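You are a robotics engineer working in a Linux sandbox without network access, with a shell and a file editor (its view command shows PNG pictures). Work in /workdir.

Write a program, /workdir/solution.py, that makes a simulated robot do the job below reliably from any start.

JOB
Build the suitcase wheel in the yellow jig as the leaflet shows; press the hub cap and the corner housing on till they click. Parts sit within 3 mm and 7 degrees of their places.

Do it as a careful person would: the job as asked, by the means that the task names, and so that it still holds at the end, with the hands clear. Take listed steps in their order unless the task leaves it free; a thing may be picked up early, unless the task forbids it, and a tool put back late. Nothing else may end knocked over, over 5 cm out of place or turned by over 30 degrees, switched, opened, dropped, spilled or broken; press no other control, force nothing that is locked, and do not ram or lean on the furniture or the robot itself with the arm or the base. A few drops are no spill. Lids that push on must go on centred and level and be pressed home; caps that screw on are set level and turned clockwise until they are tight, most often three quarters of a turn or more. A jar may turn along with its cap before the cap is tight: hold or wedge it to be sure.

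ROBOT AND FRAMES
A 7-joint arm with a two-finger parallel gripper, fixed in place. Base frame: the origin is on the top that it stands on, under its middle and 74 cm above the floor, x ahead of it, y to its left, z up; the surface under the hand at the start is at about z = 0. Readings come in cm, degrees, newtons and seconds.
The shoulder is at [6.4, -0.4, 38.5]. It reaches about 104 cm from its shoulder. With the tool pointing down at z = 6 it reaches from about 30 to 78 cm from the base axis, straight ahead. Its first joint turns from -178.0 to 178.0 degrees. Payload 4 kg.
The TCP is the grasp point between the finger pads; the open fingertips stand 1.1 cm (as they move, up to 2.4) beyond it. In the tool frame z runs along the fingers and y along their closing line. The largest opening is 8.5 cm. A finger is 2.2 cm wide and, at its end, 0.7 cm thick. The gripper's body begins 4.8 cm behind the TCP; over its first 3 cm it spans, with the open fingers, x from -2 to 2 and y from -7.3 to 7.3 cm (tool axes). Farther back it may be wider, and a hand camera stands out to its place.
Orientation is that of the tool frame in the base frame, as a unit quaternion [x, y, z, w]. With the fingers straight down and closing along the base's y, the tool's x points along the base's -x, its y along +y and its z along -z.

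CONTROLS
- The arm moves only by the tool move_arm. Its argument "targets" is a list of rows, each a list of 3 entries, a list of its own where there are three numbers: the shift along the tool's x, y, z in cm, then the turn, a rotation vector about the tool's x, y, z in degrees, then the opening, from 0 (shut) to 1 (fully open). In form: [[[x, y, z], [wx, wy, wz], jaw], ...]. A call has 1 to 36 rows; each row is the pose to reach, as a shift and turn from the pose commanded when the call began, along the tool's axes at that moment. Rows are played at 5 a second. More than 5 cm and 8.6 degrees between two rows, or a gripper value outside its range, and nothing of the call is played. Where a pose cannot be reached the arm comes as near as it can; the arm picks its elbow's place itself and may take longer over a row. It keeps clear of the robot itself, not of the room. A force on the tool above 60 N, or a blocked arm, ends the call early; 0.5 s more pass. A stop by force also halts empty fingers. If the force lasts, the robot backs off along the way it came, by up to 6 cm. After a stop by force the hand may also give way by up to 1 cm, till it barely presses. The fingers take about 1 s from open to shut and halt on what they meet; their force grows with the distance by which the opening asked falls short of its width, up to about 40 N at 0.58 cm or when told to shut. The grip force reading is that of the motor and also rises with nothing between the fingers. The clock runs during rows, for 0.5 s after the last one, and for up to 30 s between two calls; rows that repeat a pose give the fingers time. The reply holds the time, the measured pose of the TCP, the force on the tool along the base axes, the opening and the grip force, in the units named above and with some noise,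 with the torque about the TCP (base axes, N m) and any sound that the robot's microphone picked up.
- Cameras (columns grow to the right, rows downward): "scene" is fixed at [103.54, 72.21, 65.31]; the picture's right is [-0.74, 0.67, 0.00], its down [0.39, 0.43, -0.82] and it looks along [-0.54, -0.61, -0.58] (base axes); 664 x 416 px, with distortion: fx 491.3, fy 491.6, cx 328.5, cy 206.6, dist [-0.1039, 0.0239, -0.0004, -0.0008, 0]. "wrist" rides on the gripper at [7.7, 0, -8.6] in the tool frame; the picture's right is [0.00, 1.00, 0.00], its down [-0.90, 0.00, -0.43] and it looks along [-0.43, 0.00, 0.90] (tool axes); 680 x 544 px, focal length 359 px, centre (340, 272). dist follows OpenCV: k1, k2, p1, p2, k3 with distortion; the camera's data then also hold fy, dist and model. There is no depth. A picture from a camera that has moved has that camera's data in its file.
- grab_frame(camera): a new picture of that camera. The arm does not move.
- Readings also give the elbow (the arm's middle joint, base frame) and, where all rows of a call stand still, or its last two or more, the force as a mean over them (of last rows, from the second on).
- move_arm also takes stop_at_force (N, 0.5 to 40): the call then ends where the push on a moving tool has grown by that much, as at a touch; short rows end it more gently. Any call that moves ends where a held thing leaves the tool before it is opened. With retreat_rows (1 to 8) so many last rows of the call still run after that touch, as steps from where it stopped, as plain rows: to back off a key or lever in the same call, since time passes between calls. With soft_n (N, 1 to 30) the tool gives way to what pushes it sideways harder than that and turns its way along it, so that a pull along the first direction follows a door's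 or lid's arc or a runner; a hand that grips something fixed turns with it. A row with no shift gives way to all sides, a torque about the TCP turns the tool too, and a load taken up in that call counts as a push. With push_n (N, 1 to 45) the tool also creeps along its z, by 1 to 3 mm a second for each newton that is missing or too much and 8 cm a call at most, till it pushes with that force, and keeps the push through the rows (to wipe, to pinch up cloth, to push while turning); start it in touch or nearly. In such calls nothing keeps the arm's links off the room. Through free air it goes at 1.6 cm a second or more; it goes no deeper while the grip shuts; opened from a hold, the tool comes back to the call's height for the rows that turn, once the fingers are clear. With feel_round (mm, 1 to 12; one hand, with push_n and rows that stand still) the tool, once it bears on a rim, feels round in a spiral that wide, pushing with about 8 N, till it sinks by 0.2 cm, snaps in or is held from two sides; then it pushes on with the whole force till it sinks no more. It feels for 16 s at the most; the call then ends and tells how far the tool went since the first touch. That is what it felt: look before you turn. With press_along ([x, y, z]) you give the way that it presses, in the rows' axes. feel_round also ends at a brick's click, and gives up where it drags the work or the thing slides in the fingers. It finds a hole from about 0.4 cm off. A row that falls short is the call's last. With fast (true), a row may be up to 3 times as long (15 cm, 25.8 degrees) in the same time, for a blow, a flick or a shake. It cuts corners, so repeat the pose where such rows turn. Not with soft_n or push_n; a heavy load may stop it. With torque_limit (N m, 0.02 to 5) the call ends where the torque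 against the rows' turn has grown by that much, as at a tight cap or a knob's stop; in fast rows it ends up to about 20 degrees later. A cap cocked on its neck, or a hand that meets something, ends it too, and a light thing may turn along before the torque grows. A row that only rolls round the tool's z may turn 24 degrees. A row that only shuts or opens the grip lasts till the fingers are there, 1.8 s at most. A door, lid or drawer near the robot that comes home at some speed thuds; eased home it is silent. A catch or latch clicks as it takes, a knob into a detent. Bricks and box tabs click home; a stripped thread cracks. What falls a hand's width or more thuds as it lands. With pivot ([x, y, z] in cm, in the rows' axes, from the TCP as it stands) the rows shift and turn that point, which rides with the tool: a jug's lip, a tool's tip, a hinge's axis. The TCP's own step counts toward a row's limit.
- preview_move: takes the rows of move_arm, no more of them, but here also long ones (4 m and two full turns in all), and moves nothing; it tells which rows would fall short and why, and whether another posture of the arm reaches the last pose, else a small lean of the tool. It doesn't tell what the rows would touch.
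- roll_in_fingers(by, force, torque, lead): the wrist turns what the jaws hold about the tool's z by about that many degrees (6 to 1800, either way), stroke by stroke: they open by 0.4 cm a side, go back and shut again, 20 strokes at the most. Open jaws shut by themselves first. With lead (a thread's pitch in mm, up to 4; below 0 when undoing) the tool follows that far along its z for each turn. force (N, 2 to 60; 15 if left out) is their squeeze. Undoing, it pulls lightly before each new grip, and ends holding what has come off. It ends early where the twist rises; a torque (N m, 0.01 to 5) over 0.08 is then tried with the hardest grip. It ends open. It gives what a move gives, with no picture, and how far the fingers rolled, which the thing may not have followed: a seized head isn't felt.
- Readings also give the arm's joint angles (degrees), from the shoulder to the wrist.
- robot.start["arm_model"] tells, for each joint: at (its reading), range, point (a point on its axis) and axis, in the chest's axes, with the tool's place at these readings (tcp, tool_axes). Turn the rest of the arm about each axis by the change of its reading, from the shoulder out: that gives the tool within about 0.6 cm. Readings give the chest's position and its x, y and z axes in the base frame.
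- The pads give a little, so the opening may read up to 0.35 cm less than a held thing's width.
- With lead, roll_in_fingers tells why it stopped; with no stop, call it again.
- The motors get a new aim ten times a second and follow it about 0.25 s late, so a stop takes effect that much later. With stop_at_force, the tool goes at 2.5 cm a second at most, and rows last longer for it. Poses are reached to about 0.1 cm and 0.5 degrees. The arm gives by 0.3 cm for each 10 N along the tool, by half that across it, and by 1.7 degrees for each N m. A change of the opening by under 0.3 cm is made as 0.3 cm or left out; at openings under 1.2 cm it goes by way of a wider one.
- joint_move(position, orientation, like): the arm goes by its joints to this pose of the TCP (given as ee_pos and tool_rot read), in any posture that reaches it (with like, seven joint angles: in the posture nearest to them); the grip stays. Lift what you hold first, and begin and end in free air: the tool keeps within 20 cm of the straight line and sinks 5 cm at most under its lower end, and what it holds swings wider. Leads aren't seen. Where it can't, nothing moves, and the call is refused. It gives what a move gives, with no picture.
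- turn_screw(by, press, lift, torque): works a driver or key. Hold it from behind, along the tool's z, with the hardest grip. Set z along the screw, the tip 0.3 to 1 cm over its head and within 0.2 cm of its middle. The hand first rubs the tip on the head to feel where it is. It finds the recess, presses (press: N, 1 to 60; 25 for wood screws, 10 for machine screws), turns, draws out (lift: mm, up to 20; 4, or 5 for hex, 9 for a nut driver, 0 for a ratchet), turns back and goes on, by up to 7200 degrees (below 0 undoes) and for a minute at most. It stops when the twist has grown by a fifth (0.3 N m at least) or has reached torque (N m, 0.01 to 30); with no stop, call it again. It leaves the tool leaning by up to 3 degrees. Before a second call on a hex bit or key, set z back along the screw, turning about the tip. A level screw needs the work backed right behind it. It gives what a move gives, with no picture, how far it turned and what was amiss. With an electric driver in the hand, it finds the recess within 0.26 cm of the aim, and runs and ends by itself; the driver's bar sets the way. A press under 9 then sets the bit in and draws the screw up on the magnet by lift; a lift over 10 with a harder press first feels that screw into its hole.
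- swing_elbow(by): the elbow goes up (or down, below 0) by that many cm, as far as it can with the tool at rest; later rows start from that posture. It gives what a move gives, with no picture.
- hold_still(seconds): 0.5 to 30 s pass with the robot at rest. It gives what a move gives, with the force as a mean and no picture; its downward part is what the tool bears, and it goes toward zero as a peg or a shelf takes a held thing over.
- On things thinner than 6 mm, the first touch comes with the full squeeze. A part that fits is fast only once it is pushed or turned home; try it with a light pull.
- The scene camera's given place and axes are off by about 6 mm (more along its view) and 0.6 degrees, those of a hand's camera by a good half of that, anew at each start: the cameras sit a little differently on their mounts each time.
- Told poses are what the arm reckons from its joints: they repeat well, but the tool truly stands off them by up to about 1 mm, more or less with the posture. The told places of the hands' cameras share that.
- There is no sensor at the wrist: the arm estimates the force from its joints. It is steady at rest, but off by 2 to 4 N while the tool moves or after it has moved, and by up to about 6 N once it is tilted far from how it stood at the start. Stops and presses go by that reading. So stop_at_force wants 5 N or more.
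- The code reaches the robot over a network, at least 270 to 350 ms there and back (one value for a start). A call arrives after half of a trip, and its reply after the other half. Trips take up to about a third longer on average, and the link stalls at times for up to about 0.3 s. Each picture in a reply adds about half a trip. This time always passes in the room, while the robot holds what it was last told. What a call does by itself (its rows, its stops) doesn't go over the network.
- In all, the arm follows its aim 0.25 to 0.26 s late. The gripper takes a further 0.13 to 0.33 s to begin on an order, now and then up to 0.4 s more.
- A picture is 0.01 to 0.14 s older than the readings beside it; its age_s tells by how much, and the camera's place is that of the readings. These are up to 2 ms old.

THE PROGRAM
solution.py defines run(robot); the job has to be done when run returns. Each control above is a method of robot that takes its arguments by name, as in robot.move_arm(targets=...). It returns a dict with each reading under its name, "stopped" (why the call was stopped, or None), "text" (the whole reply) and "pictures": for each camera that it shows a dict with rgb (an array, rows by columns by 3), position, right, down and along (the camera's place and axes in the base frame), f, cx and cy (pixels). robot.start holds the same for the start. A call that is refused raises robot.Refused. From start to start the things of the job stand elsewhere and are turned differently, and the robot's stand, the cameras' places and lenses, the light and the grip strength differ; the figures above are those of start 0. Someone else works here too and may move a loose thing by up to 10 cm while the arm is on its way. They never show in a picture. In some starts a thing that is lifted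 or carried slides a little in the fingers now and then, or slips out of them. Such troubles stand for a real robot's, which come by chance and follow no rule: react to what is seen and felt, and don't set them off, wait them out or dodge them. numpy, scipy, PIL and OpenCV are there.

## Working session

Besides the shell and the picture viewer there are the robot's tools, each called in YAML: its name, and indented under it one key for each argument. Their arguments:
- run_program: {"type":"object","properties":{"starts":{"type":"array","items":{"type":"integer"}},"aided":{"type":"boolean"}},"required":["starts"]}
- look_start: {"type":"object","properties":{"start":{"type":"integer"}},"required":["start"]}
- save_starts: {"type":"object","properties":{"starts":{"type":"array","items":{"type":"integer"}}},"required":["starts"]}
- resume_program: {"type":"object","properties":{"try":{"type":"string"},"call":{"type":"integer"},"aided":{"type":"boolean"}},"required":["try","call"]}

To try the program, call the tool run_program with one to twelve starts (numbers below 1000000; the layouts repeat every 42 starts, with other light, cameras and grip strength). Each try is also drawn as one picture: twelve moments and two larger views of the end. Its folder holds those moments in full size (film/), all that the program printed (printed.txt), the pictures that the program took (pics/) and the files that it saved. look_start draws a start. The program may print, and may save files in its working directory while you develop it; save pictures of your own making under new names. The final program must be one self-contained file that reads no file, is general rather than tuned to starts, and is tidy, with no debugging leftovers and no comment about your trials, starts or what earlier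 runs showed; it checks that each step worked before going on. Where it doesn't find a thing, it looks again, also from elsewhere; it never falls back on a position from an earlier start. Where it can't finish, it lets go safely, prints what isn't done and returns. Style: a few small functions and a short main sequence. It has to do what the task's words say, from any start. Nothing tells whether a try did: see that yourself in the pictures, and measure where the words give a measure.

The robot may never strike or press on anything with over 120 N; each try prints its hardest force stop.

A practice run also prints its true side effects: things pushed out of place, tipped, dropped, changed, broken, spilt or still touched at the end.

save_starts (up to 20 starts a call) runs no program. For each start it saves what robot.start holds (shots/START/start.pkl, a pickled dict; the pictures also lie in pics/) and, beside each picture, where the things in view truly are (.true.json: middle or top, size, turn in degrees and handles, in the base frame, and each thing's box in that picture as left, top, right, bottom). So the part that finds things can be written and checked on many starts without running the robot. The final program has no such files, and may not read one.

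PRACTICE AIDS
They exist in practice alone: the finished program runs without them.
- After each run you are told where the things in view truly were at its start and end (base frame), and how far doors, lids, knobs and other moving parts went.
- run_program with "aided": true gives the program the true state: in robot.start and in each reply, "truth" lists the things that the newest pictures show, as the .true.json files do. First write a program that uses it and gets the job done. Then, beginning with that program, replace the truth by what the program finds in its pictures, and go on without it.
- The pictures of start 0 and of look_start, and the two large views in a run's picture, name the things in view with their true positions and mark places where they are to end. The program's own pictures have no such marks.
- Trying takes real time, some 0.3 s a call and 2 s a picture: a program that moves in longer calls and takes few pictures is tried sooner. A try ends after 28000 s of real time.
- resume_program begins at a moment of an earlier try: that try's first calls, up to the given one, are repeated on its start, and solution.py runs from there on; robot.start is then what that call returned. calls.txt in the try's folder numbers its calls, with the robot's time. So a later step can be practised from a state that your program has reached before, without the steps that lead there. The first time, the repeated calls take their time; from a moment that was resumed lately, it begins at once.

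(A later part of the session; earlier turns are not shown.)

```bash
cd /workdir; cat src/c_vision.py src/d_arm.py
```

```text
# ---------------------------------------------------------------- pictures


class Picture:
    """One picture without distortion, its colours given as multiples of the table's.

    For the hand's camera, hand leads from the camera's told place to the tool, and mount from there to its true place."""

    def __init__(self, data, table=None, hand=np.eye(4), mount=np.eye(4)):
        self.data = data
        self.focal = np.array([data["f"], data.get("fy", data["f"])])
        self.centre = np.array([data["cx"], data["cy"]]) - 0.5
        rgb = data["rgb"]
        if "dist" in data:
            lens = np.vstack([np.c_[np.diag(self.focal), self.centre], [0, 0, 1]])
            rgb = cv2.undistort(rgb, lens, np.asarray(data["dist"], float))
        self.table = table_colour(rgb) if table is None else table
        self.tones = (rgb / self.table).astype(np.float32)
        axes = Rotation.from_matrix(np.c_[data["right"], data["down"], data["along"]])
        self.tool = pose(*data["position"], *axes.as_rotvec(degrees=True)) @ hand
        self.camera = self.tool @ mount
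        self.screens, self.heeded = [], np.ones(rgb.shape[:2], np.float32)

    def ignore(self, mask):
        """From now on the edges under this mask do not count."""
        self.heeded[mask] = self.slopes[mask] = 0

    def project(self, points):
        """Pixels of points given in the camera's frame."""
        return points[..., :2] / np.maximum(points[..., 2:], 0.1) * self.focal + self.centre

    def pixels(self, points):
        return self.project(apply(inv(self.camera), points))

    def shows(self, pixels, margin=3):
        return ((pixels > margin) & (pixels < np.array(self.tones.shape[1::-1]) - 1 - margin)).all(-1)

    def onto(self, pixels, height):
        """Where the rays through these pixels meet a level plane."""
        rays = np.c_[(pixels - self.centre) / self.focal, np.ones(len(pixels))] @ self.camera[:3, :3].T
        eye = self.camera[:3, 3]
        return (eye + rays * ((height - eye[2]) / np.minimum(rays[:, 2:], -0.05)))[:, :2]

    def cover(self, things, margin):
        """A mask of the pixels that these (shapes, place) pairs take up."""
        mask = np.zeros(self.tones.shape[:2], np.uint8)
        for shapes, place in things:
            for shape in shapes:
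                points = apply(inv(self.camera) @ place, shape.skeleton)
                if (points[:, 2] > 0.5).any():
                    pixels = np.clip(self.project(points[points[:, 2] > 0.5]), -9000, 9000)
                    cv2.fillConvexPoly(mask, cv2.convexHull(pixels.astype(np.int32)), 1)
        return cv2.dilate(mask, np.ones((2 * margin + 1,) * 2, np.uint8)) > 0

    @cached_property
    def slopes(self):
        """The products of the colour gradients, from which the contrast across any direction follows."""
        smooth = cv2.GaussianBlur(self.tones, (0, 0), 0.8)
        du, dv = (cv2.Sobel(smooth, -1, *order, scale=1 / 8) for order in ((1, 0), (0, 1)))
        return np.dstack([(du * du).sum(2), (du * dv).sum(2), (dv * dv).sum(2)])

    @cached_property
    def gleam(self):
        """How much each pixel belongs to a narrow bright or bluish streak, as on a steel rod that lies down."""
        blueness = cv2.GaussianBlur(2 * self.tones[..., 2] - self.tones[..., 0], (0, 0), 1.2)
        streaks = cv2.morphologyEx(blueness, cv2.MORPH_TOPHAT, cv2.getStructuringElement(cv2.MORPH_ELLIPSE, (15, 15)))
        return cv2.GaussianBlur(np.tanh(streaks / 0.25), (0, 0), 1.2)

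    @cached_property
    def colours(self):
        red, green, blue = cv2.GaussianBlur(self.tones, (0, 0), 0.8).transpose(2, 0, 1)
        return {"yellow": (blue < 0.58 * red) & (green > 0.7 * red) & (red > 0.4),
                "red": (green < 0.7 * red) & (blue > 0.8 * green) & (red > 0.3),
                "blue": blue - red > 0.05 + 0.16 * red,
                "black": (np.maximum(red, blue) < 0.55) & (blue - red < 0.1) & (red - blue < 0.06),
                "grey": (green > 0.88 * red) & (blue > 0.85 * red) & (blue < 1.45 * red) & (red > 0.25),
                "steel": self.slopes[..., 0] + self.slopes[..., 2] > 0.05 ** 2,
                "gleam": (self.gleam > 0.22) & (blue > 0.62 * red) & (blue < 1.5 * red)}


def table_colour(rgb):
    """The table is the large, pale, warm surface."""
    pixels = rgb[::4, ::4].reshape(-1, 3).astype(float)
    pale = pixels[(pixels.min(1) > 0.62 * pixels.max(1)) & (pixels.sum(1) > 0.75 * np.percentile(pixels.sum(1), 90))]
    return np.median(pale if len(pale) else pixels, 0) + 1e-3


def sample(image, pixels, how=cv2.INTER_LINEAR):
    pixels = pixels.astype(np.float32)
    return cv2.remap(image, pixels[..., 0], pixels[..., 1], how, borderMode=cv2.BORDER_REPLICATE)


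def patches(mask):
    """The outline of each connected patch of a mask."""
    mask = cv2.morphologyEx(mask.astype(np.uint8), cv2.MORPH_CLOSE, np.ones((3, 3), np.uint8))
    outlines, _ = cv2.findContours(mask, cv2.RETR_LIST, cv2.CHAIN_APPROX_NONE)
    return [outline[:, 0] for outline in outlines if cv2.contourArea(outline, oriented=True) < -12]


def footprint(picture, outline, height):
    """Centre, length, breadth and direction of a patch that lies at this height."""
    centre, (length, breadth), angle = cv2.minAreaRect(picture.onto(outline, height).astype(np.float32))
    return np.array(centre), max(length, breadth), min(length, breadth), angle + 90 * (length < breadth)


# ---------------------------------------------------------------- fitting shapes to the edges in pictures


def visible_edges(picture, shapes, view, spacing=3):
    """Edge points of shapes that stand at view in the camera's frame, with their pixels and normals in the picture."""
    eye = inv(view)[:3, 3]
    step = spacing * norm(eye) / picture.focal[0]
    points, tangents = map(np.vstack, zip(*(shape.edges(eye, step) for shape in shapes)))
    seen = apply(view, points)
    pixels = picture.project(seen)
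    keep = picture.shows(pixels) & (seen[:, 2] > 1) & ~hidden(shapes, points, eye)
    for others, place in picture.screens:
        if others is not shapes or not np.allclose(inv(picture.camera) @ place, view, atol=1.2):
            back = inv(place) @ picture.camera
            keep[keep] = ~hidden(others, apply(back, seen[keep]), back[:3, 3])
    along = picture.project(apply(view, points + 1e-3 * tangents))[keep] - pixels[keep]
    return points[keep], pixels[keep], along[:, ::-1] * (-1, 1) / (norm(along, axis=1)[:, None] + 1e-12)


def edge_mask(picture, things, margin):
    """A mask of the pixels near the visible edges of these (shapes, place) pairs."""
    mask = np.zeros(picture.tones.shape[:2], np.uint8)
    for shapes, place in things:
        _, pixels, _ = visible_edges(picture, shapes, inv(picture.camera) @ place, spacing=1.5)
        mask[tuple(pixels.round().astype(int).T[::-1])] = 1
    return cv2.dilate(mask, np.ones((2 * margin + 1,) * 2, np.uint8)) > 0


def nearest_edges(picture, pixels, normals, reach):
    """How far along its normal each pixel has an edge, and how far that edge can be trusted."""
    if not len(pixels):
        return np.zeros(0), np.zeros(0)
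    steps = np.arange(-reach - 3, reach + 3.01, 0.5)
    lines = pixels[:, None] + steps[:, None] * normals[:, None]
    sideways = normals[:, None, ::-1] * (-1, 1)
    profiles = sum(sample(picture.tones, lines + k * sideways, cv2.INTER_CUBIC) for k in (-1, 0, 1)) / 3
    contrast = 2 * norm(gaussian_filter1d(profiles, 1.4, axis=1, order=1), axis=2)
    before, here, after, steps = contrast[:, :-2], contrast[:, 1:-1], contrast[:, 2:], steps[1:-1]
    merit = (here > before) * (here >= after) * (abs(steps) <= reach) * np.sqrt(here) * np.exp(-(steps / reach) ** 2)
    peak = np.arange(len(pixels)), merit.argmax(1)
    between = (after - before)[peak] / np.maximum((2 * here - before - after)[peak], 1e-9) / 4
    offsets = steps[peak[1]] + np.clip(between, -0.3, 0.3)
    trust = (merit[peak] > 0) * np.clip((here[peak] - 0.015) / 0.045, 0, 1) / (1 + (offsets / (0.3 * reach)) ** 2)
    return offsets, trust * sample(picture.heeded, (pixels + offsets[:, None] * normals)[None])[0]


def refine(pictures, shapes, guess, spread, pivot=np.eye(4), reaches=(4, 3, 2, 2, 2)):
    """The pose near guess that fits the pictures best, and the share of its edges that they bear out.

    spread tells how far the guess may be off, in the coordinates of the frame pivot of the shapes."""
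    start, back, scaled = guess @ pivot, inv(pivot), np.zeros(6)
    for reach in reaches:
        stiffness, pull, trusts = np.eye(6), -scaled, [np.zeros(5)]
        places = [start @ pose(*(scaled + nudge) * spread) @ back for nudge in 1e-3 * np.eye(7, 6, -1)]
        for picture in pictures:
            view, *nudged = inv(picture.camera) @ places
            points, pixels, normals = visible_edges(picture, shapes, view)
            offsets, trust = nearest_edges(picture, pixels, normals, reach)
            rates = np.array([((picture.project(apply(other, points)) - pixels) * normals).sum(1) for other in nudged]) / 1e-3
            stiffness, pull = stiffness + (rates * trust) @ rates.T, pull + rates @ (trust * offsets)
            trusts.append(trust)
        scaled = scaled + np.linalg.solve(stiffness, pull)
    return start @ pose(*scaled * spread) @ back, np.concatenate(trusts).mean()


def best(fits):
    """Of these (pose, match) pairs, the one that matches best."""
    return max(fits, key=lambda pair: pair[1], default=(None, 0))


def ranked(fits):
    return sorted(fits, key=lambda pair: -pair[1])


def likeness(picture, shapes, place, shifts):
    """How well the edges in the picture match the shapes, moved from place by each of the shifts."""
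    _, pixels, normals = visible_edges(picture, shapes, inv(picture.camera) @ place, spacing=5)
    if len(pixels) < 8:
        return np.zeros(len(shifts))
    moves = picture.pixels(place[:3, 3] + shifts) - picture.pixels(place[:3, 3])
    uu, uv, vv = sample(picture.slopes, pixels + moves[:, None], cv2.INTER_NEAREST).transpose(2, 0, 1)
    nu, nv = normals.T
    across = uu * nu * nu + 2 * uv * nu * nv + vv * nv * nv
    return (np.tanh(np.sqrt(abs(across)) / 0.08) * (across / (uu + vv + 1e-4)) ** 2).sum(1) / (len(pixels) + 8)


def shifted(pictures, shapes, place, shifts):
    """The pose moved by the shift that matches the pictures best, and how well."""
    scores = sum(likeness(picture, shapes, place, shifts) for picture in pictures)
    return pose(*shifts[scores.argmax()]) @ place, scores.max()


def search(picture, shapes, guesses, radius):
    """The best of these poses, each shifted across the line of sight by up to radius."""
    step = 1.5 * abs(inv(picture.camera) @ guesses[0])[2, 3] / picture.focal[0]
    span = np.arange(-radius, radius + step / 15, step)
    shifts = np.dstack(np.meshgrid(span, span)).reshape(-1, 2) @ picture.camera[:3, :2].T
    return best(shifted([picture], shapes, guess, shifts) for guess in guesses)[0]


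def at_height(picture, place, height):
    """The pose moved along the line of sight to this height."""
    moved = place.copy()
    moved[:3, 3] = *picture.onto(picture.pixels(place[None, :3, 3]), height)[0], height
    return moved


# ---------------------------------------------------------------- the arm

SHOULDER, UPPER_ARM, FOREARM, HAND = np.array([6.0, 0, 38.5]), 42.1, 31.4, 31.0
FLIP = pose(rx=180)


class Trouble(Exception):
    """A step did not work."""


def heading(point):
    return np.degrees(np.arctan2(point[1], point[0] - SHOULDER[0]))


def raised(place, by):
    return pose(z=by) @ place


def backed(tool, by):
    return tool @ pose(z=-by)


def slope_of(tool):
    """How far the fingers are from pointing straight down."""
    return 180 - lean_of(tool)


def polar(tool):
    """Radius, heading, height, lean (two angles) and twist; at no twist the camera is on the far side of the hand."""
    turn = heading(tool[:3, 3])
    local = pose(rz=-turn) @ pose(-SHOULDER[0]) @ tool @ FLIP
    lean = np.array([-local[1, 2], local[0, 2]]) * lean_of(local) / (norm(local[:2, 2]) + 1e-12)
    return np.r_[local[0, 3], turn, local[2, 3], lean, yaw_of(pose(0, 0, 0, *-lean) @ local)]


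def from_polar(radius, turn, height, lean_x, lean_y, twist):
    return pose(SHOULDER[0], rz=turn) @ pose(radius, 0, height, lean_x, lean_y) @ pose(rz=twist) @ FLIP


def arc(start, end, step=4.0):
    """Poses from one set of polar coordinates to another, round the robot's base."""
    change = abs(end - start)
    length = norm([change[0], change[2], np.radians(change[1]) * max(start[0], end[0])])
    count = int(max(length / step, (change[1] + change[5] + norm(change[3:5])) / 7)) + 1
    return [from_polar(*between) for between in np.linspace(start, end, count + 1)[1:]]


def line(start, end, step):
    change = coordinates(inv(start) @ end)
    count = int(max(norm(change[:3]) / step, norm(change[3:]) / 7)) + 1
    return [start @ pose(*change * k / count) for k in range(1, count + 1)]


def reachable(tool):
    """Whether the arm takes this pose with its elbow up and some room at every joint."""
    wrist = tool[:3, 3] - HAND * tool[:3, 2] - SHOULDER
    span = norm(wrist)
    if not 26.5 < span < 71.3 or abs(polar(tool)[5]) > 140:
        return False
    slope = np.arcsin(wrist[2] / span) - np.arccos((FOREARM ** 2 + span ** 2 - UPPER_ARM ** 2) / (2 * FOREARM * span))
    forearm = np.r_[np.cos(slope) * wrist[:2] / norm(wrist[:2]), np.sin(slope)]
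    return forearm @ tool[:3, 2] > np.cos(np.radians(110))


def camera_pose(target, distance, twist=0.0, slant=0.0):
    """The tool pose from which the camera looks at target, slanting back toward the hand's side by slant."""
    tool = pose(*target, rz=heading(target) + twist) @ FLIP @ pose(ry=25.48 - slant)
    return tool @ pose(*-apply(CAMERA_IN_TOOL, (0, 0, distance)))


class Arm:
    """The robot: the pose that it was last told (aim), the one that it has reached (tool), and what it holds.

    holding is the width of the part between the pads, held that part's pose in the tool's frame."""

    def __init__(self, robot):
        self.robot, self.jaw, self.mount, self.table = robot, 1.0, CAMERA_IN_TOOL, None
        self.holding, self.held, self.clicked, self.bias = None, None, False, np.zeros(3)
        self.read(robot.start)
        self.aim = self.tool
        self.hand = inv(Picture(robot.start["pictures"]["wrist"]).camera) @ self.tool

    def read(self, reply):
        self.reply, self.gap, self.force = reply, reply["finger_gap"], np.array(reply["contact_force"])
        self.tool = pose(*reply["ee_pos"] + self.bias, *Rotation.from_quat(reply["tool_rot"]).as_rotvec(degrees=True))
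        self.clicked |= "snap" in reply["text"] or "click" in reply["text"]

    def follow(self, path, **options):
        """Go through these poses; False if something stopped the arm."""
        for first in range(0, len(path), 34):
            rows = [coordinates(inv(self.aim) @ place) for place in path[first:first + 34]]
            targets = [[row[:3].tolist(), row[3:].tolist(), self.jaw] for row in rows]
            try:
                self.read(self.robot.move_arm(targets=targets, **options))
            except self.robot.Refused as refusal:
                raise Trouble(f"a move was refused ({refusal})") from refusal
            stopped = self.reply["stopped"] or "out of reach" in self.reply["text"]
            self.aim = self.tool if stopped else path[first + len(rows) - 1]
            if self.holding and self.gap < self.holding - 0.45:
                self.holding = None
                raise Trouble("it slipped out of the fingers")
            if stopped:
                return False
        if norm((self.tool - self.aim)[:3, 3]) < 0.25:
            self.aim = pose(*0.3 * (self.tool - self.aim)[:3, 3]) @ self.aim
        return True

    def move(self, target, step=3.0, **options):
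        return self.follow(line(self.aim, target, step) + [target], **options)

    def open(self, gap):
        self.jaw, self.holding = float(np.clip(gap / FULL_GAP, 0, 1)), None
        self.follow([self.aim] * 2)

    def push(self, goal, way, to_click):
        """Creep along way to goal, or till it clicks, and make up for how the arm yields to the load."""
        unloaded, left, home = self.force, (goal - self.tool)[:3, 3] @ way, 0
        for _ in range(40):
            load = self.force - unloaded
            sideways = 0.015 * (load - way * (load @ way))
            on_line = pose(*way * (0.3 - left) + sideways) @ goal
            if not self.follow([on_line @ inv(self.tool) @ self.aim]):
                break
            left = (goal - self.tool)[:3, 3] @ way
            home += self.clicked if to_click else left < 0.2
            if home == 3 - to_click or left < -0.6 or (unloaded - self.force) @ way > 41:
                break
        self.move(pose(*way * -left) @ goal, step=0.6)

    def raise_elbow(self):
        """Swing the elbow back up if it has sunk to one side, where it may meet the wall."""
        wrist = backed(self.tool, HAND)[:3, 3]
        if abs(apply(pose(rz=-heading(wrist)), self.reply["elbow"] - SHOULDER)[1]) > 8:
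            with suppress(self.robot.Refused):
                self.read(self.robot.swing_elbow(by=40))

    def unwind(self):
        """Lift the hand and turn the camera to its far side, where the last joint has room both ways."""
        self.move(raised(self.aim, max(0.0, 35 - self.aim[2, 3])))
        start, last_joint = polar(self.aim), self.reply["joint angles"][6]
        start[5] = last_joint + wrap(start[5] - last_joint)
        self.follow(arc(start, start * (1, 1, 1, 0, 0, 0)))

    def look(self):
        """A picture from the hand; the readings of the tool's place are brought in line with it."""
        data = self.robot.grab_frame(camera="wrist")["pictures"]["wrist"]
        picture = Picture(data, self.table, self.hand, self.mount)
        picture.screens = [(fingers(self.gap), picture.tool)]
        drift = 0.4 * (picture.tool - self.tool)[:3, 3]
        self.bias, self.aim, self.tool = self.bias + drift, pose(*drift) @ self.aim, picture.tool
        return picture
```

```bash
cd /workdir; cat src/e_find.py src/f_plan.py
```

```text
# ---------------------------------------------------------------- finding the things


def find_mount(data, gap):
    """How the camera truly sits on the hand, told by the finger pads in its picture, and how well they match."""
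    picture = Picture(data)
    guesses = [picture.camera @ pose(z=depth) @ inv(CAMERA_IN_TOOL) for depth in np.arange(-1.5, 1.6, 0.2)]
    hand, match = best(refine([picture], pads(gap), search(picture, pads(gap), [guess], 0.9), [0.3] * 3 + [0.4] * 3, reaches=(3, 2, 2, 2))
                       for guess in guesses)
    return inv(hand) @ picture.camera, match


def jig_guesses(picture):
    """Both ways that the jig may lie in the patch of yellow that is most like its plate."""
    prints = [footprint(picture, outline, PLATE_TOP) for outline in patches(picture.colours["yellow"])]
    prints = [(abs(length - 20) + abs(breadth - 11.5), centre, angle) for centre, length, breadth, angle in prints]
    misfit, centre, angle = min(prints, key=lambda entry: entry[0], default=(99, None, None))
    return [pose(*centre, rz=angle + turn) @ pose(-3.75) for turn in (0, 180)] if misfit < 7 else []


def find_jig(picture):
    return best(refine([picture], JIG, search(picture, JIG, [guess], 1.5), (1, 1, 1, 0.5, 0.5, 3), reaches=(9, 6, 4, 3, 2))
                for guess in jig_guesses(picture))


def find_leaflet(picture, jig):
    """The place of the leaflet's face, found by the colours of its print among the places behind the jig."""
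    tones = cv2.GaussianBlur(picture.tones, (0, 0), 1.5)
    points = np.array([(u, 0, v) for spots in LEAFLET_PRINT.values() for u, v in spots])
    colours = np.array([colour for colour, spots in LEAFLET_PRINT.items() for _ in spots])
    shifts = np.dstack(np.meshgrid(np.arange(-20, 24, 0.5), np.arange(10, 32, 0.5), 0)).reshape(-1, 3) @ jig[:3, :3].T
    fits = []
    for turn in range(-20, 21, 2):
        face = jig @ pose(rz=turn) @ pose(rx=-LEAFLET_LEAN)
        pixels = picture.pixels(apply(face, points) + shifts[:, None])
        likeness = np.maximum(1 - 2 * norm(sample(tones, pixels) - colours, axis=2), 0)
        matches = np.where(picture.shows(pixels), likeness, 0.3).mean(1)
        fits.append((pose(*shifts[matches.argmax()]) @ face, matches.max()))
    return best(fits)


def centred(picture, part, place, outline):
    """The pose shifted along the table so that the part comes to lie where the outline is."""
    for _ in range(2):
        boxes = picture.pixels(apply(place, part.points)), outline
        have, want = picture.onto(np.array([(box.min(0) + box.max(0)) / 2 for box in boxes]), place[2, 3])
        place = pose(*want - have) @ place
    return place


def share(mask, picture, place, points):
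    """How many of these points of a thing fall on the mask."""
    pixels = picture.pixels(apply(place, points))
    return (picture.shows(pixels) * sample(mask.astype(np.uint8), pixels[None], cv2.INTER_NEAREST)).mean()


def marked(picture, part, place):
    """How much of the part's mark has the right colour."""
    colour, radius, height = part.mark
    centre = part.grip[:2] if part.grip else 0
    return share(picture.colours[colour], picture, place, np.c_[centre + radius * circle(16), [height] * 16])


def suspects(picture, part, mask, height):
    """The patches of the mask that have the part's size: outline, centre and length."""
    _, least, greatest = part.patch
    found = [(outline, *footprint(picture, outline, height)[:2]) for outline in patches(mask)]
    return [(outline, centre, length) for outline, centre, length in found
            if least < length < greatest and 12 < norm(centre - SHOULDER[:2]) < 100]


def sight(picture, part, level, free):
    """The places in the free part of the picture where this part waits upright, each with how well it matches."""
    found, height = [], level + part.height
    for outline, centre, length in suspects(picture, part, picture.colours[part.patch[0]] & free, height + part.mark[2]):
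        guesses = [centred(picture, part, pose(*centre, height, rz=turn), outline)
                   for turn in range(0, 360, 10 if part.grip else 360)]
        place = at_height(picture, search(picture, part.shapes, guesses, max(0.7, length / 4)), height)
        place, match = refine([picture], part.shapes, place, (0.3, 0.3, 0.2, 0, 0, 5 * bool(part.grip)))
        explained = picture.cover([(part.shapes, place)], 5)[outline[:, 1], outline[:, 0]].mean()
        found.append((place, match * explained * marked(picture, part, place) * share(free, picture, place, part.points) ** 2))
    return [pair for pair in found if pair[1] > 0.33]


def resting(part, turned, spot):
    """The part, turned like this, with its middle over the spot and its lowest point on it."""
    points = apply(turned, part.points)
    return pose(*np.subtract(spot, np.r_[points[:, :2].mean(0), points[:, 2].min()])) @ turned


def overlap(picture, shapes, place, patch):
    cover = picture.cover([(shapes, place)], 0) & (picture.heeded > 0)
    return np.count_nonzero(cover & patch) / (np.count_nonzero(cover | patch) + 1)


def accounted(picture, shapes, place, patch):
    """How much of the contrast in the shapes and in the patch lies on the edges that they have at this place."""
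    contrast = (picture.slopes[..., 0] + picture.slopes[..., 2]) * (picture.cover([(shapes, place)], 2) | patch)
    return contrast[edge_mask(picture, [(shapes, place)], 1)].sum() / (contrast.sum() + 1e-9)


def recognise(pictures, part, outline, level):
    """The pose, whichever way up, in which the part best explains a patch of the first picture, and how well."""
    first, middle = pictures[0], pose(*part.points.mean(0))
    painted = replace(part, shapes=part.shapes[:-2]) if part is FORK else part
    patch = cv2.fillPoly(np.zeros(first.tones.shape[:2], np.uint8), [outline], 1)
    patch = cv2.morphologyEx(patch, cv2.MORPH_OPEN, np.ones((5, 5), np.uint8)) > 0
    outline = np.argwhere(patch)[:, ::-1] if patch.any() else outline
    centre = footprint(first, outline, level + 1)[0]

    def fit(views, place, tilt=10):
        spread = 0.5, 0.5, 0.5, tilt, tilt, 10 * bool(part.grip)
        place, match = refine(views, part.shapes, place, spread, middle, (7, 5, 4, 3, 2, 2))
        match *= accounted(first, part.shapes, place, patch) * overlap(first, painted.shapes, place, patch)
        return place, match * (2 + max(marked(view, part, place) for view in views)) / 3

    def deepened(place):
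        ray = np.outer(np.arange(-0.06, 0.2, 0.004), (first.camera - place @ middle)[:3, 3])
        return shifted(pictures, part.shapes, place, ray)[0]

    turns = [pose(rz=turn) @ rest for rest in part.rests for turn in range(0, 360, 10)]
    turns += [pose(0, 0, 0, *turn) for turn in Rotation.random(6000 if part.grip else 200, 0).as_rotvec(degrees=True)]
    guesses = [centred(first, painted, resting(part, turn, (*centre, level)), outline) for turn in turns]
    guesses.sort(key=lambda place: -overlap(first, painted.shapes, place, patch))
    fits = ranked(fit([first], search(first, part.shapes, [place], 0.8)) for place in guesses[:300])
    place, match = best(fit(pictures, deepened(place)) for place, _ in fits[:60])
    upright, as_upright = fit(pictures, place @ middle @ inv(righting(place[2, :3])) @ inv(middle), 0)
    return (upright, as_upright) if lean_of(place) < 12 and as_upright > 0.85 * match else (place, match)


def lying_pin(pictures, outline, level):
    """The pose of a pin that lies down, found by the gleam along its shaft, and how clear that is."""
    shaft = [(-0.15, y, z) for y in (0, -0.6, 0.6) for z in np.linspace(-2.4, 2.4, 20)]
    points, weights = shaft + [(0, 0, z) for z in (-3.3, -3, 3, 3.3)], np.repeat([1, -0.3, -1], [20, 40, 4]) / 20

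    def rod(x):
        return pose(*x[:3], rz=20 * x[3]) @ pose(ry=90 + 20 * x[4])

    def dullness(x):
        gleams = [sample(view.gleam, view.pixels(apply(rod(x), points))[None]) @ weights for view in pictures]
        return 0.03 * x[4] ** 2 - np.mean(gleams)

    prints = [(footprint(pictures[0], outline, level + height), level + height) for height in (0.6, 1.3, 2.2, 3.2)]
    starts = [np.r_[centre, height, angle / 20, 0] for (centre, _, _, angle), height in prints]
    fits = [minimize(dullness, start, method="Nelder-Mead", options={"initial_simplex": start + 0.4 * np.eye(6, 5)})
            for start in starts]
    place, shine = best((rod(fit.x), -fit.fun) for fit in fits)
    along = np.outer(np.arange(-0.5, 0.5, 0.05), place[:3, 2])
    return best(shifted(pictures, PIN.shapes[:1], place @ end @ pose(z=-2.7), along) for end in (pose(), FLIP))[0], shine - 0.36


class Bench:
    """What is known of the things on the table; astray tells whereabouts a part was dropped or put down."""

    def __init__(self, jig, leaflet):
        self.jig, self.leaflet, self.board = jig, leaflet, []
        self.loose = {part: [] for part in (HOUSING, RED_WHEEL, CAP, LOWER_BEARING, GREY_WHEEL, FORK, PIN)}
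        self.mounted, self.astray = [], {}

    def stack(self):
        return [(part.shapes, self.jig @ pose(*part.seat)) for part in self.mounted]

    def surroundings(self):
        return [(LEAFLET, self.leaflet), (ROBOT_BASE, np.eye(4))]

    def fixed(self):
        return [(JIG, self.jig)] + self.surroundings() + self.stack()

    def obstacles(self):
        """Points all over the things on the table."""
        loose = [(part.shapes, place) for part, found in self.loose.items() for place, _ in found]
        return np.vstack([apply(place, skeleton(shapes)) for shapes, place in self.fixed() + self.board + loose])

    def places(self, part):
        return next(found for kind, found in self.loose.items() if kind.shapes is part.shapes)

    def forget(self, part, place):
        """Strike out what was seen where this part is."""
        points = apply(place, part.points)[:, :2]
        for found in self.loose.values():
            found[:] = [pair for pair in found if norm(points - pair[0][:2, 3], axis=1).min() > 0.8]

    def is_open(self, spot):
        """Whether a spot lies on the table before the leaflet, and ahead of the robot."""
        depth = apply(inv(self.jig), (*spot[:2], 0))[1]
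        return -33 < depth < 24 and abs(heading(spot) - heading(self.jig[:3, 3])) < 65

    def notice_leaflet(self, picture):
        leaflet, match = find_leaflet(picture, self.jig)
        if match > 0.55:
            self.leaflet = leaflet

    def notice(self, picture):
        """Bring the places of the loose parts up to date with a picture."""
        free = ~picture.cover(self.fixed() + picture.screens, 4)
        for part, known in self.loose.items():
            if all(step in self.mounted for step in STEPS if step.shapes is part.shapes):
                continue
            seen = sight(picture, part, self.jig[2, 3], free)
            unseen = [(place, match) for place, match in known if share(free, picture, place, part.points) < 0.99
                      and all(norm((place - other)[:2, 3]) > 1.5 for other, _ in seen)]
            known[:] = ranked(seen + unseen)
            if part is FORK and seen:
                self.board = [(BOARD, raised(known[0][0], -FORK.height))]
            free &= ~picture.cover([(part.shapes, place) for place, _ in seen] + self.board * (part is FORK), 4)

    def strays(self, picture, part, near):
        """The patches of the part's colour that no known thing explains, the nearest first."""
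        colour = part.patch[0]
        known = [(other, self.jig @ pose(*other.seat)) for other in self.mounted]
        known += [(other, place) for other, found in self.loose.items() for place, _ in found if other.patch != part.patch]
        alike = [(other.shapes, place) for other, place in known if colour in (other.patch[0], other.mark[0], "steel")]
        explained, mask = picture.cover(alike + self.surroundings() + picture.screens, 4), picture.colours[colour]
        if part is PIN:
            mask = mask & ~picture.cover([(JIG, self.jig)] + self.board, 6) | picture.colours["gleam"]
            explained |= picture.cover([(JIG_FITTINGS, self.jig)], 4)
            picture.gleam[explained] = 0
            picture.ignore(edge_mask(picture, [(JIG, self.jig)], 2))
        picture.ignore(explained)
        found = suspects(picture, part, mask & ~explained, self.jig[2, 3] + 1)
        return sorted((each for each in found if self.is_open(each[1])), key=lambda each: norm(each[1] - near[:2]))


# ---------------------------------------------------------------- planning


def opening(width):
    return width + 1.6


def hover(tool):
    """Where the hand looks at a part before it goes in for it."""
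    return backed(tool, max(5.0, 11 - tool[2, 3]))


def clearance(tool, gap, obstacles):
    """How near the hand comes to any of these points."""
    points = apply(inv(tool), obstacles[norm(obstacles - tool[:3, 3], axis=1) < 36])
    near = points[norm(points, axis=1) < 14]
    gaps = [shape.distance(near) for shape in fingers(gap)] + [shape.distance(points) for shape in WRIST]
    return np.concatenate(gaps + [[9]]).min()


@cache
def hand_points(width):
    """Points all over the hand, shut on this width and opened round it."""
    gaps = width, opening(width)
    tips = [box(-1.1, 1.1, -gap / 2 - 0.675, gap / 2 + 0.675, fingertip(gap) - 1, fingertip(gap)) for gap in gaps]
    return skeleton(tips + [shape for gap in gaps for shape in fingers(gap)[4:]] + WRIST)


def headroom(part, place, tool, width):
    """How much deeper the hand, at tool in the part's frame, could go before it meets what the part lies on."""
    lowest = [(points @ matrix[2, :3]).min() + matrix[2, 3]
              for points, matrix in ((hand_points(width), place @ tool), (part.points, place))]
    return (lowest[0] - lowest[1]) / -(place @ tool)[2, 2]


def way_in(tool):
    return [backed(tool, by) for by in (0, 1.5, 3.5, 6)] + [raised(hover(tool), by) for by in (4, 0)]


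def way_down(tool):
    return [raised(tool, by) for by in (0, 1.5, 3.5, 6, 9)]


def roomiest(options, obstacles, room):
    """Of these (cost, tool poses, gap, choice) options, the cheapest whose poses the hand takes with room to spare."""
    top = np.inf, None
    for cost, way, gap, choice in sorted(options, key=lambda option: option[0]):
        if cost < top[0] and reachable(way[0]) and reachable(way[-1]):
            least = min(clearance(tool, gap, obstacles) for tool in way)
            cost += 10 * max(0, room - least) + 20 * max(0, 0.2 - least)
            if least > -0.1 and cost < top[0]:
                top = cost, choice
    if top[1] is None:
        raise Trouble("the hand has no room to get there")
    return top[1]


def viewpoint(bench, spot, distance, slant=10, aside=0):
    """A tool pose from which the camera sees the spot above the fingers, at about this slant."""
    options = []
    for more, twist in product(range(-40, 51, 10), range(-90, 91, 45)):
        tool = camera_pose(spot, distance, twist, slant + more) @ pose(-distance / 8, aside)
        options.append((abs(more) / 10 + abs(twist) / 40 + (polar(tool)[3] / 8) ** 2, [tool], FULL_GAP, tool))
    return roomiest(options, bench.obstacles(), 2)


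def grip_pose(part, turn, tilt):
    """The tool in the part's frame, with the lowest corner of the pads at the foot of the part's band."""
    x, y, direction = part.grip or (0, 0, 0)
    low, high = part.band
    slope = np.tan(np.radians(abs(tilt))) + 1e-6
    corner = max(0.3, min(1.1 * np.hypot(1, slope) - (high - low) * slope, 0.4 * (high - low) / slope))
    side = 1 if tilt >= 0 else -1
    return (pose(x, y, low, rz=direction + turn) @ pose(-side * corner) @ FLIP @ pose(ry=tilt)
            @ pose(side * 1.1, 0, -fingertip(part.width)))


def mounting_grips(bench, part, place):
    """The tool poses in a part's frame, each with its cost, in which it can go from an upright stand into the jig."""
    if lean_of(place) > lean_of(part.rests[0]) + 6 or place[2, 3] > bench.jig[2, 3] + part.height + 0.5:
        return
    for turn, tilt in product(range(0, 360, 180 if part.grip else 10), range(-25, 46, 5)):
        grip = grip_pose(part, turn, tilt)
        short = max(0.0, -0.1 - headroom(part, place, grip, part.width))
        if short < 0.8 and reachable(place @ grip) and (not part.grip or reachable(bench.jig @ pose(*part.seat) @ grip)):
            yield (abs(tilt) + slope_of(place @ grip)) / 10 + 8 * short, backed(grip, short)


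def plan_grip(bench, part, place):
    """The tool's pose in the part's frame in which to take it for mounting."""
    options = [(cost + (polar(place @ grip)[5] / 50) ** 2, way_in(place @ grip), opening(part.width), grip)
               for cost, grip in mounting_grips(bench, part, place)]
    return roomiest(options, np.vstack([bench.obstacles(), apply(place, part.points)]), 0.7)


def strain(tool):
    """The cost of a leaning pose; to lean sideways the arm swings its elbow far out, toward the room's walls."""
    _, _, _, sideways, outward, twist = polar(tool)
    return (sideways / 4) ** 2 + (outward / 35) ** 2 + (twist / 70) ** 2


def plan_turn(bench, part, place):
    """How to take a part as it lies and lay it down nearer to upright: the tool in its frame, the width, the rest."""
    options, points = [], apply(place, part.points)
    for (handle, width), turn, swing in product(part.handles, range(0, 360, 180 if part.grip else 10), range(0, 360, 5)):
        middle = handle @ pose(rz=turn) @ backed(pose(ry=swing), fingertip(width))
        tool, height = place @ middle, (place @ handle)[2, 3] - points[:, 2].min()
        bite = height - (width / 2 + 1.7) * abs(tool[2, 1])
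        if bite < min(0.4, 0.8 * height) or slope_of(tool) > 62 or strain(tool) > 40:
            continue
        for rest, aside in product(part.rests, (-0.6, 0, 0.6)):
            rest, grip = rest if part.grip else rest @ pose(rz=-turn), middle @ pose(aside)
            depth = min(1.1, headroom(part, place, grip, width), headroom(part, rest, grip, width)) - 0.1
            grip = backed(grip, -depth)
            if slope_of(rest @ grip) < 62 and depth > 0.1 and clearance(grip, width + 0.4, part.points) > 0:
                cost = lean_of(rest) / 4 + strain(place @ grip) + (slope_of(rest @ grip) / 35) ** 2 + abs(aside) - 2 * depth
                options.append((cost, way_down(place @ grip), opening(width), (grip, width, rest)))
    return roomiest(options, np.vstack([bench.obstacles(), points]), 0.5)


def awkwardness(bench, part, place, rest):
    """The cost of a place for the next grip. A part is righted best by a hand that swings straight in or out."""
    radius, turn = polar(place)[:2]
    if lean_of(place) < 20:
        return abs(radius - 48) / 3 + bool(part.grip) * (wrap(yaw_of(place) - yaw_of(bench.jig)) / 60) ** 2
    outward = pose(rz=turn)[:3, 0]
    hinge, top = (place @ inv(rest))[:3, 1], place[:3, 2]
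    return (6 * outward @ hinge) ** 2 + (abs(radius - 40) + 3 if outward @ top > 0.5 else abs(radius - 61))


def plan_rest(bench, part, arm, rest):
    """The place on a clear spot beside the jig where to lay the held part, turned like rest."""
    obstacles, options = bench.obstacles(), []
    for radius, swing in product((40, 45, 50, 56, 62), range(-45, 46, 5)):
        spot = apply(pose(SHOULDER[0], rz=heading(bench.jig[:3, 3]) + swing), (radius, 0, bench.jig[2, 3]))
        crowding = max(0, 10 - norm((obstacles - spot)[:, :2], axis=1).min()) ** 2
        for turn in range(0, 360, 10) if -23 < apply(inv(bench.jig), spot)[1] < 16 else []:
            place = resting(part, pose(rz=heading(spot) + turn) @ rest, spot)
            tool = place @ inv(arm.held)
            cost = crowding + strain(tool) + awkwardness(bench, part, place, rest)
            options.append((cost, way_down(tool), opening(arm.holding), place))
    return roomiest(options, obstacles, 1.5)


def shortfall(part):
    """The lower bearing sinks into its wheel, where the fingers cannot follow it."""
    return WHEEL_TOP + 0.15 - part.seat[2] if part is LOWER_BEARING else 0


def plan_seat(bench, part, held):
    """The part's pose in the jig; a round part is turned so that the fingers fit in beside it."""
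    options = []
    for turn in [0] if part.grip else range(0, 360, 5):
        seat = pose(*part.seat, rz=turn)
        across = abs(wrap(2 * yaw_of(seat @ inv(held)))) / 2
        tool = bench.jig @ raised(seat, shortfall(part)) @ inv(held)
        options.append((across / 10 + (polar(tool)[5] / 70) ** 2, way_down(tool), part.width + 0.6, seat))
    points = np.vstack([apply(place, skeleton(shapes)) for shapes, place in bench.fixed()])
    local = apply(inv(bench.jig), points)
    beside = (norm(local[:, :2], axis=1) > 1.2) & (local[:, 2] > part.seat[2] + part.band[0] + shortfall(part) + 0.1)
    return roomiest(options, points[beside], 0.3)


def travel(arm, bench, target):
    """Go up, across and down to a pose, high enough to pass over everything."""
    obstacles = np.vstack([apply(place, skeleton(shapes)) for shapes, place in bench.surroundings()])
    for height in (14.5, 20, 26, 33):
        up, over = (raised(place, max(0.0, height - place[2, 3])) for place in (arm.aim, target))
        across = arc(polar(up), polar(over))
        if min(clearance(place, arm.gap, obstacles) for place in across[:-1] or across) > 1.5:
            break
    arm.raise_elbow()
    if not arm.follow(line(arm.aim, up, 3) + across + line(over, target, 3) + [target]):
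        raise Trouble("the arm was stopped on its way")
```

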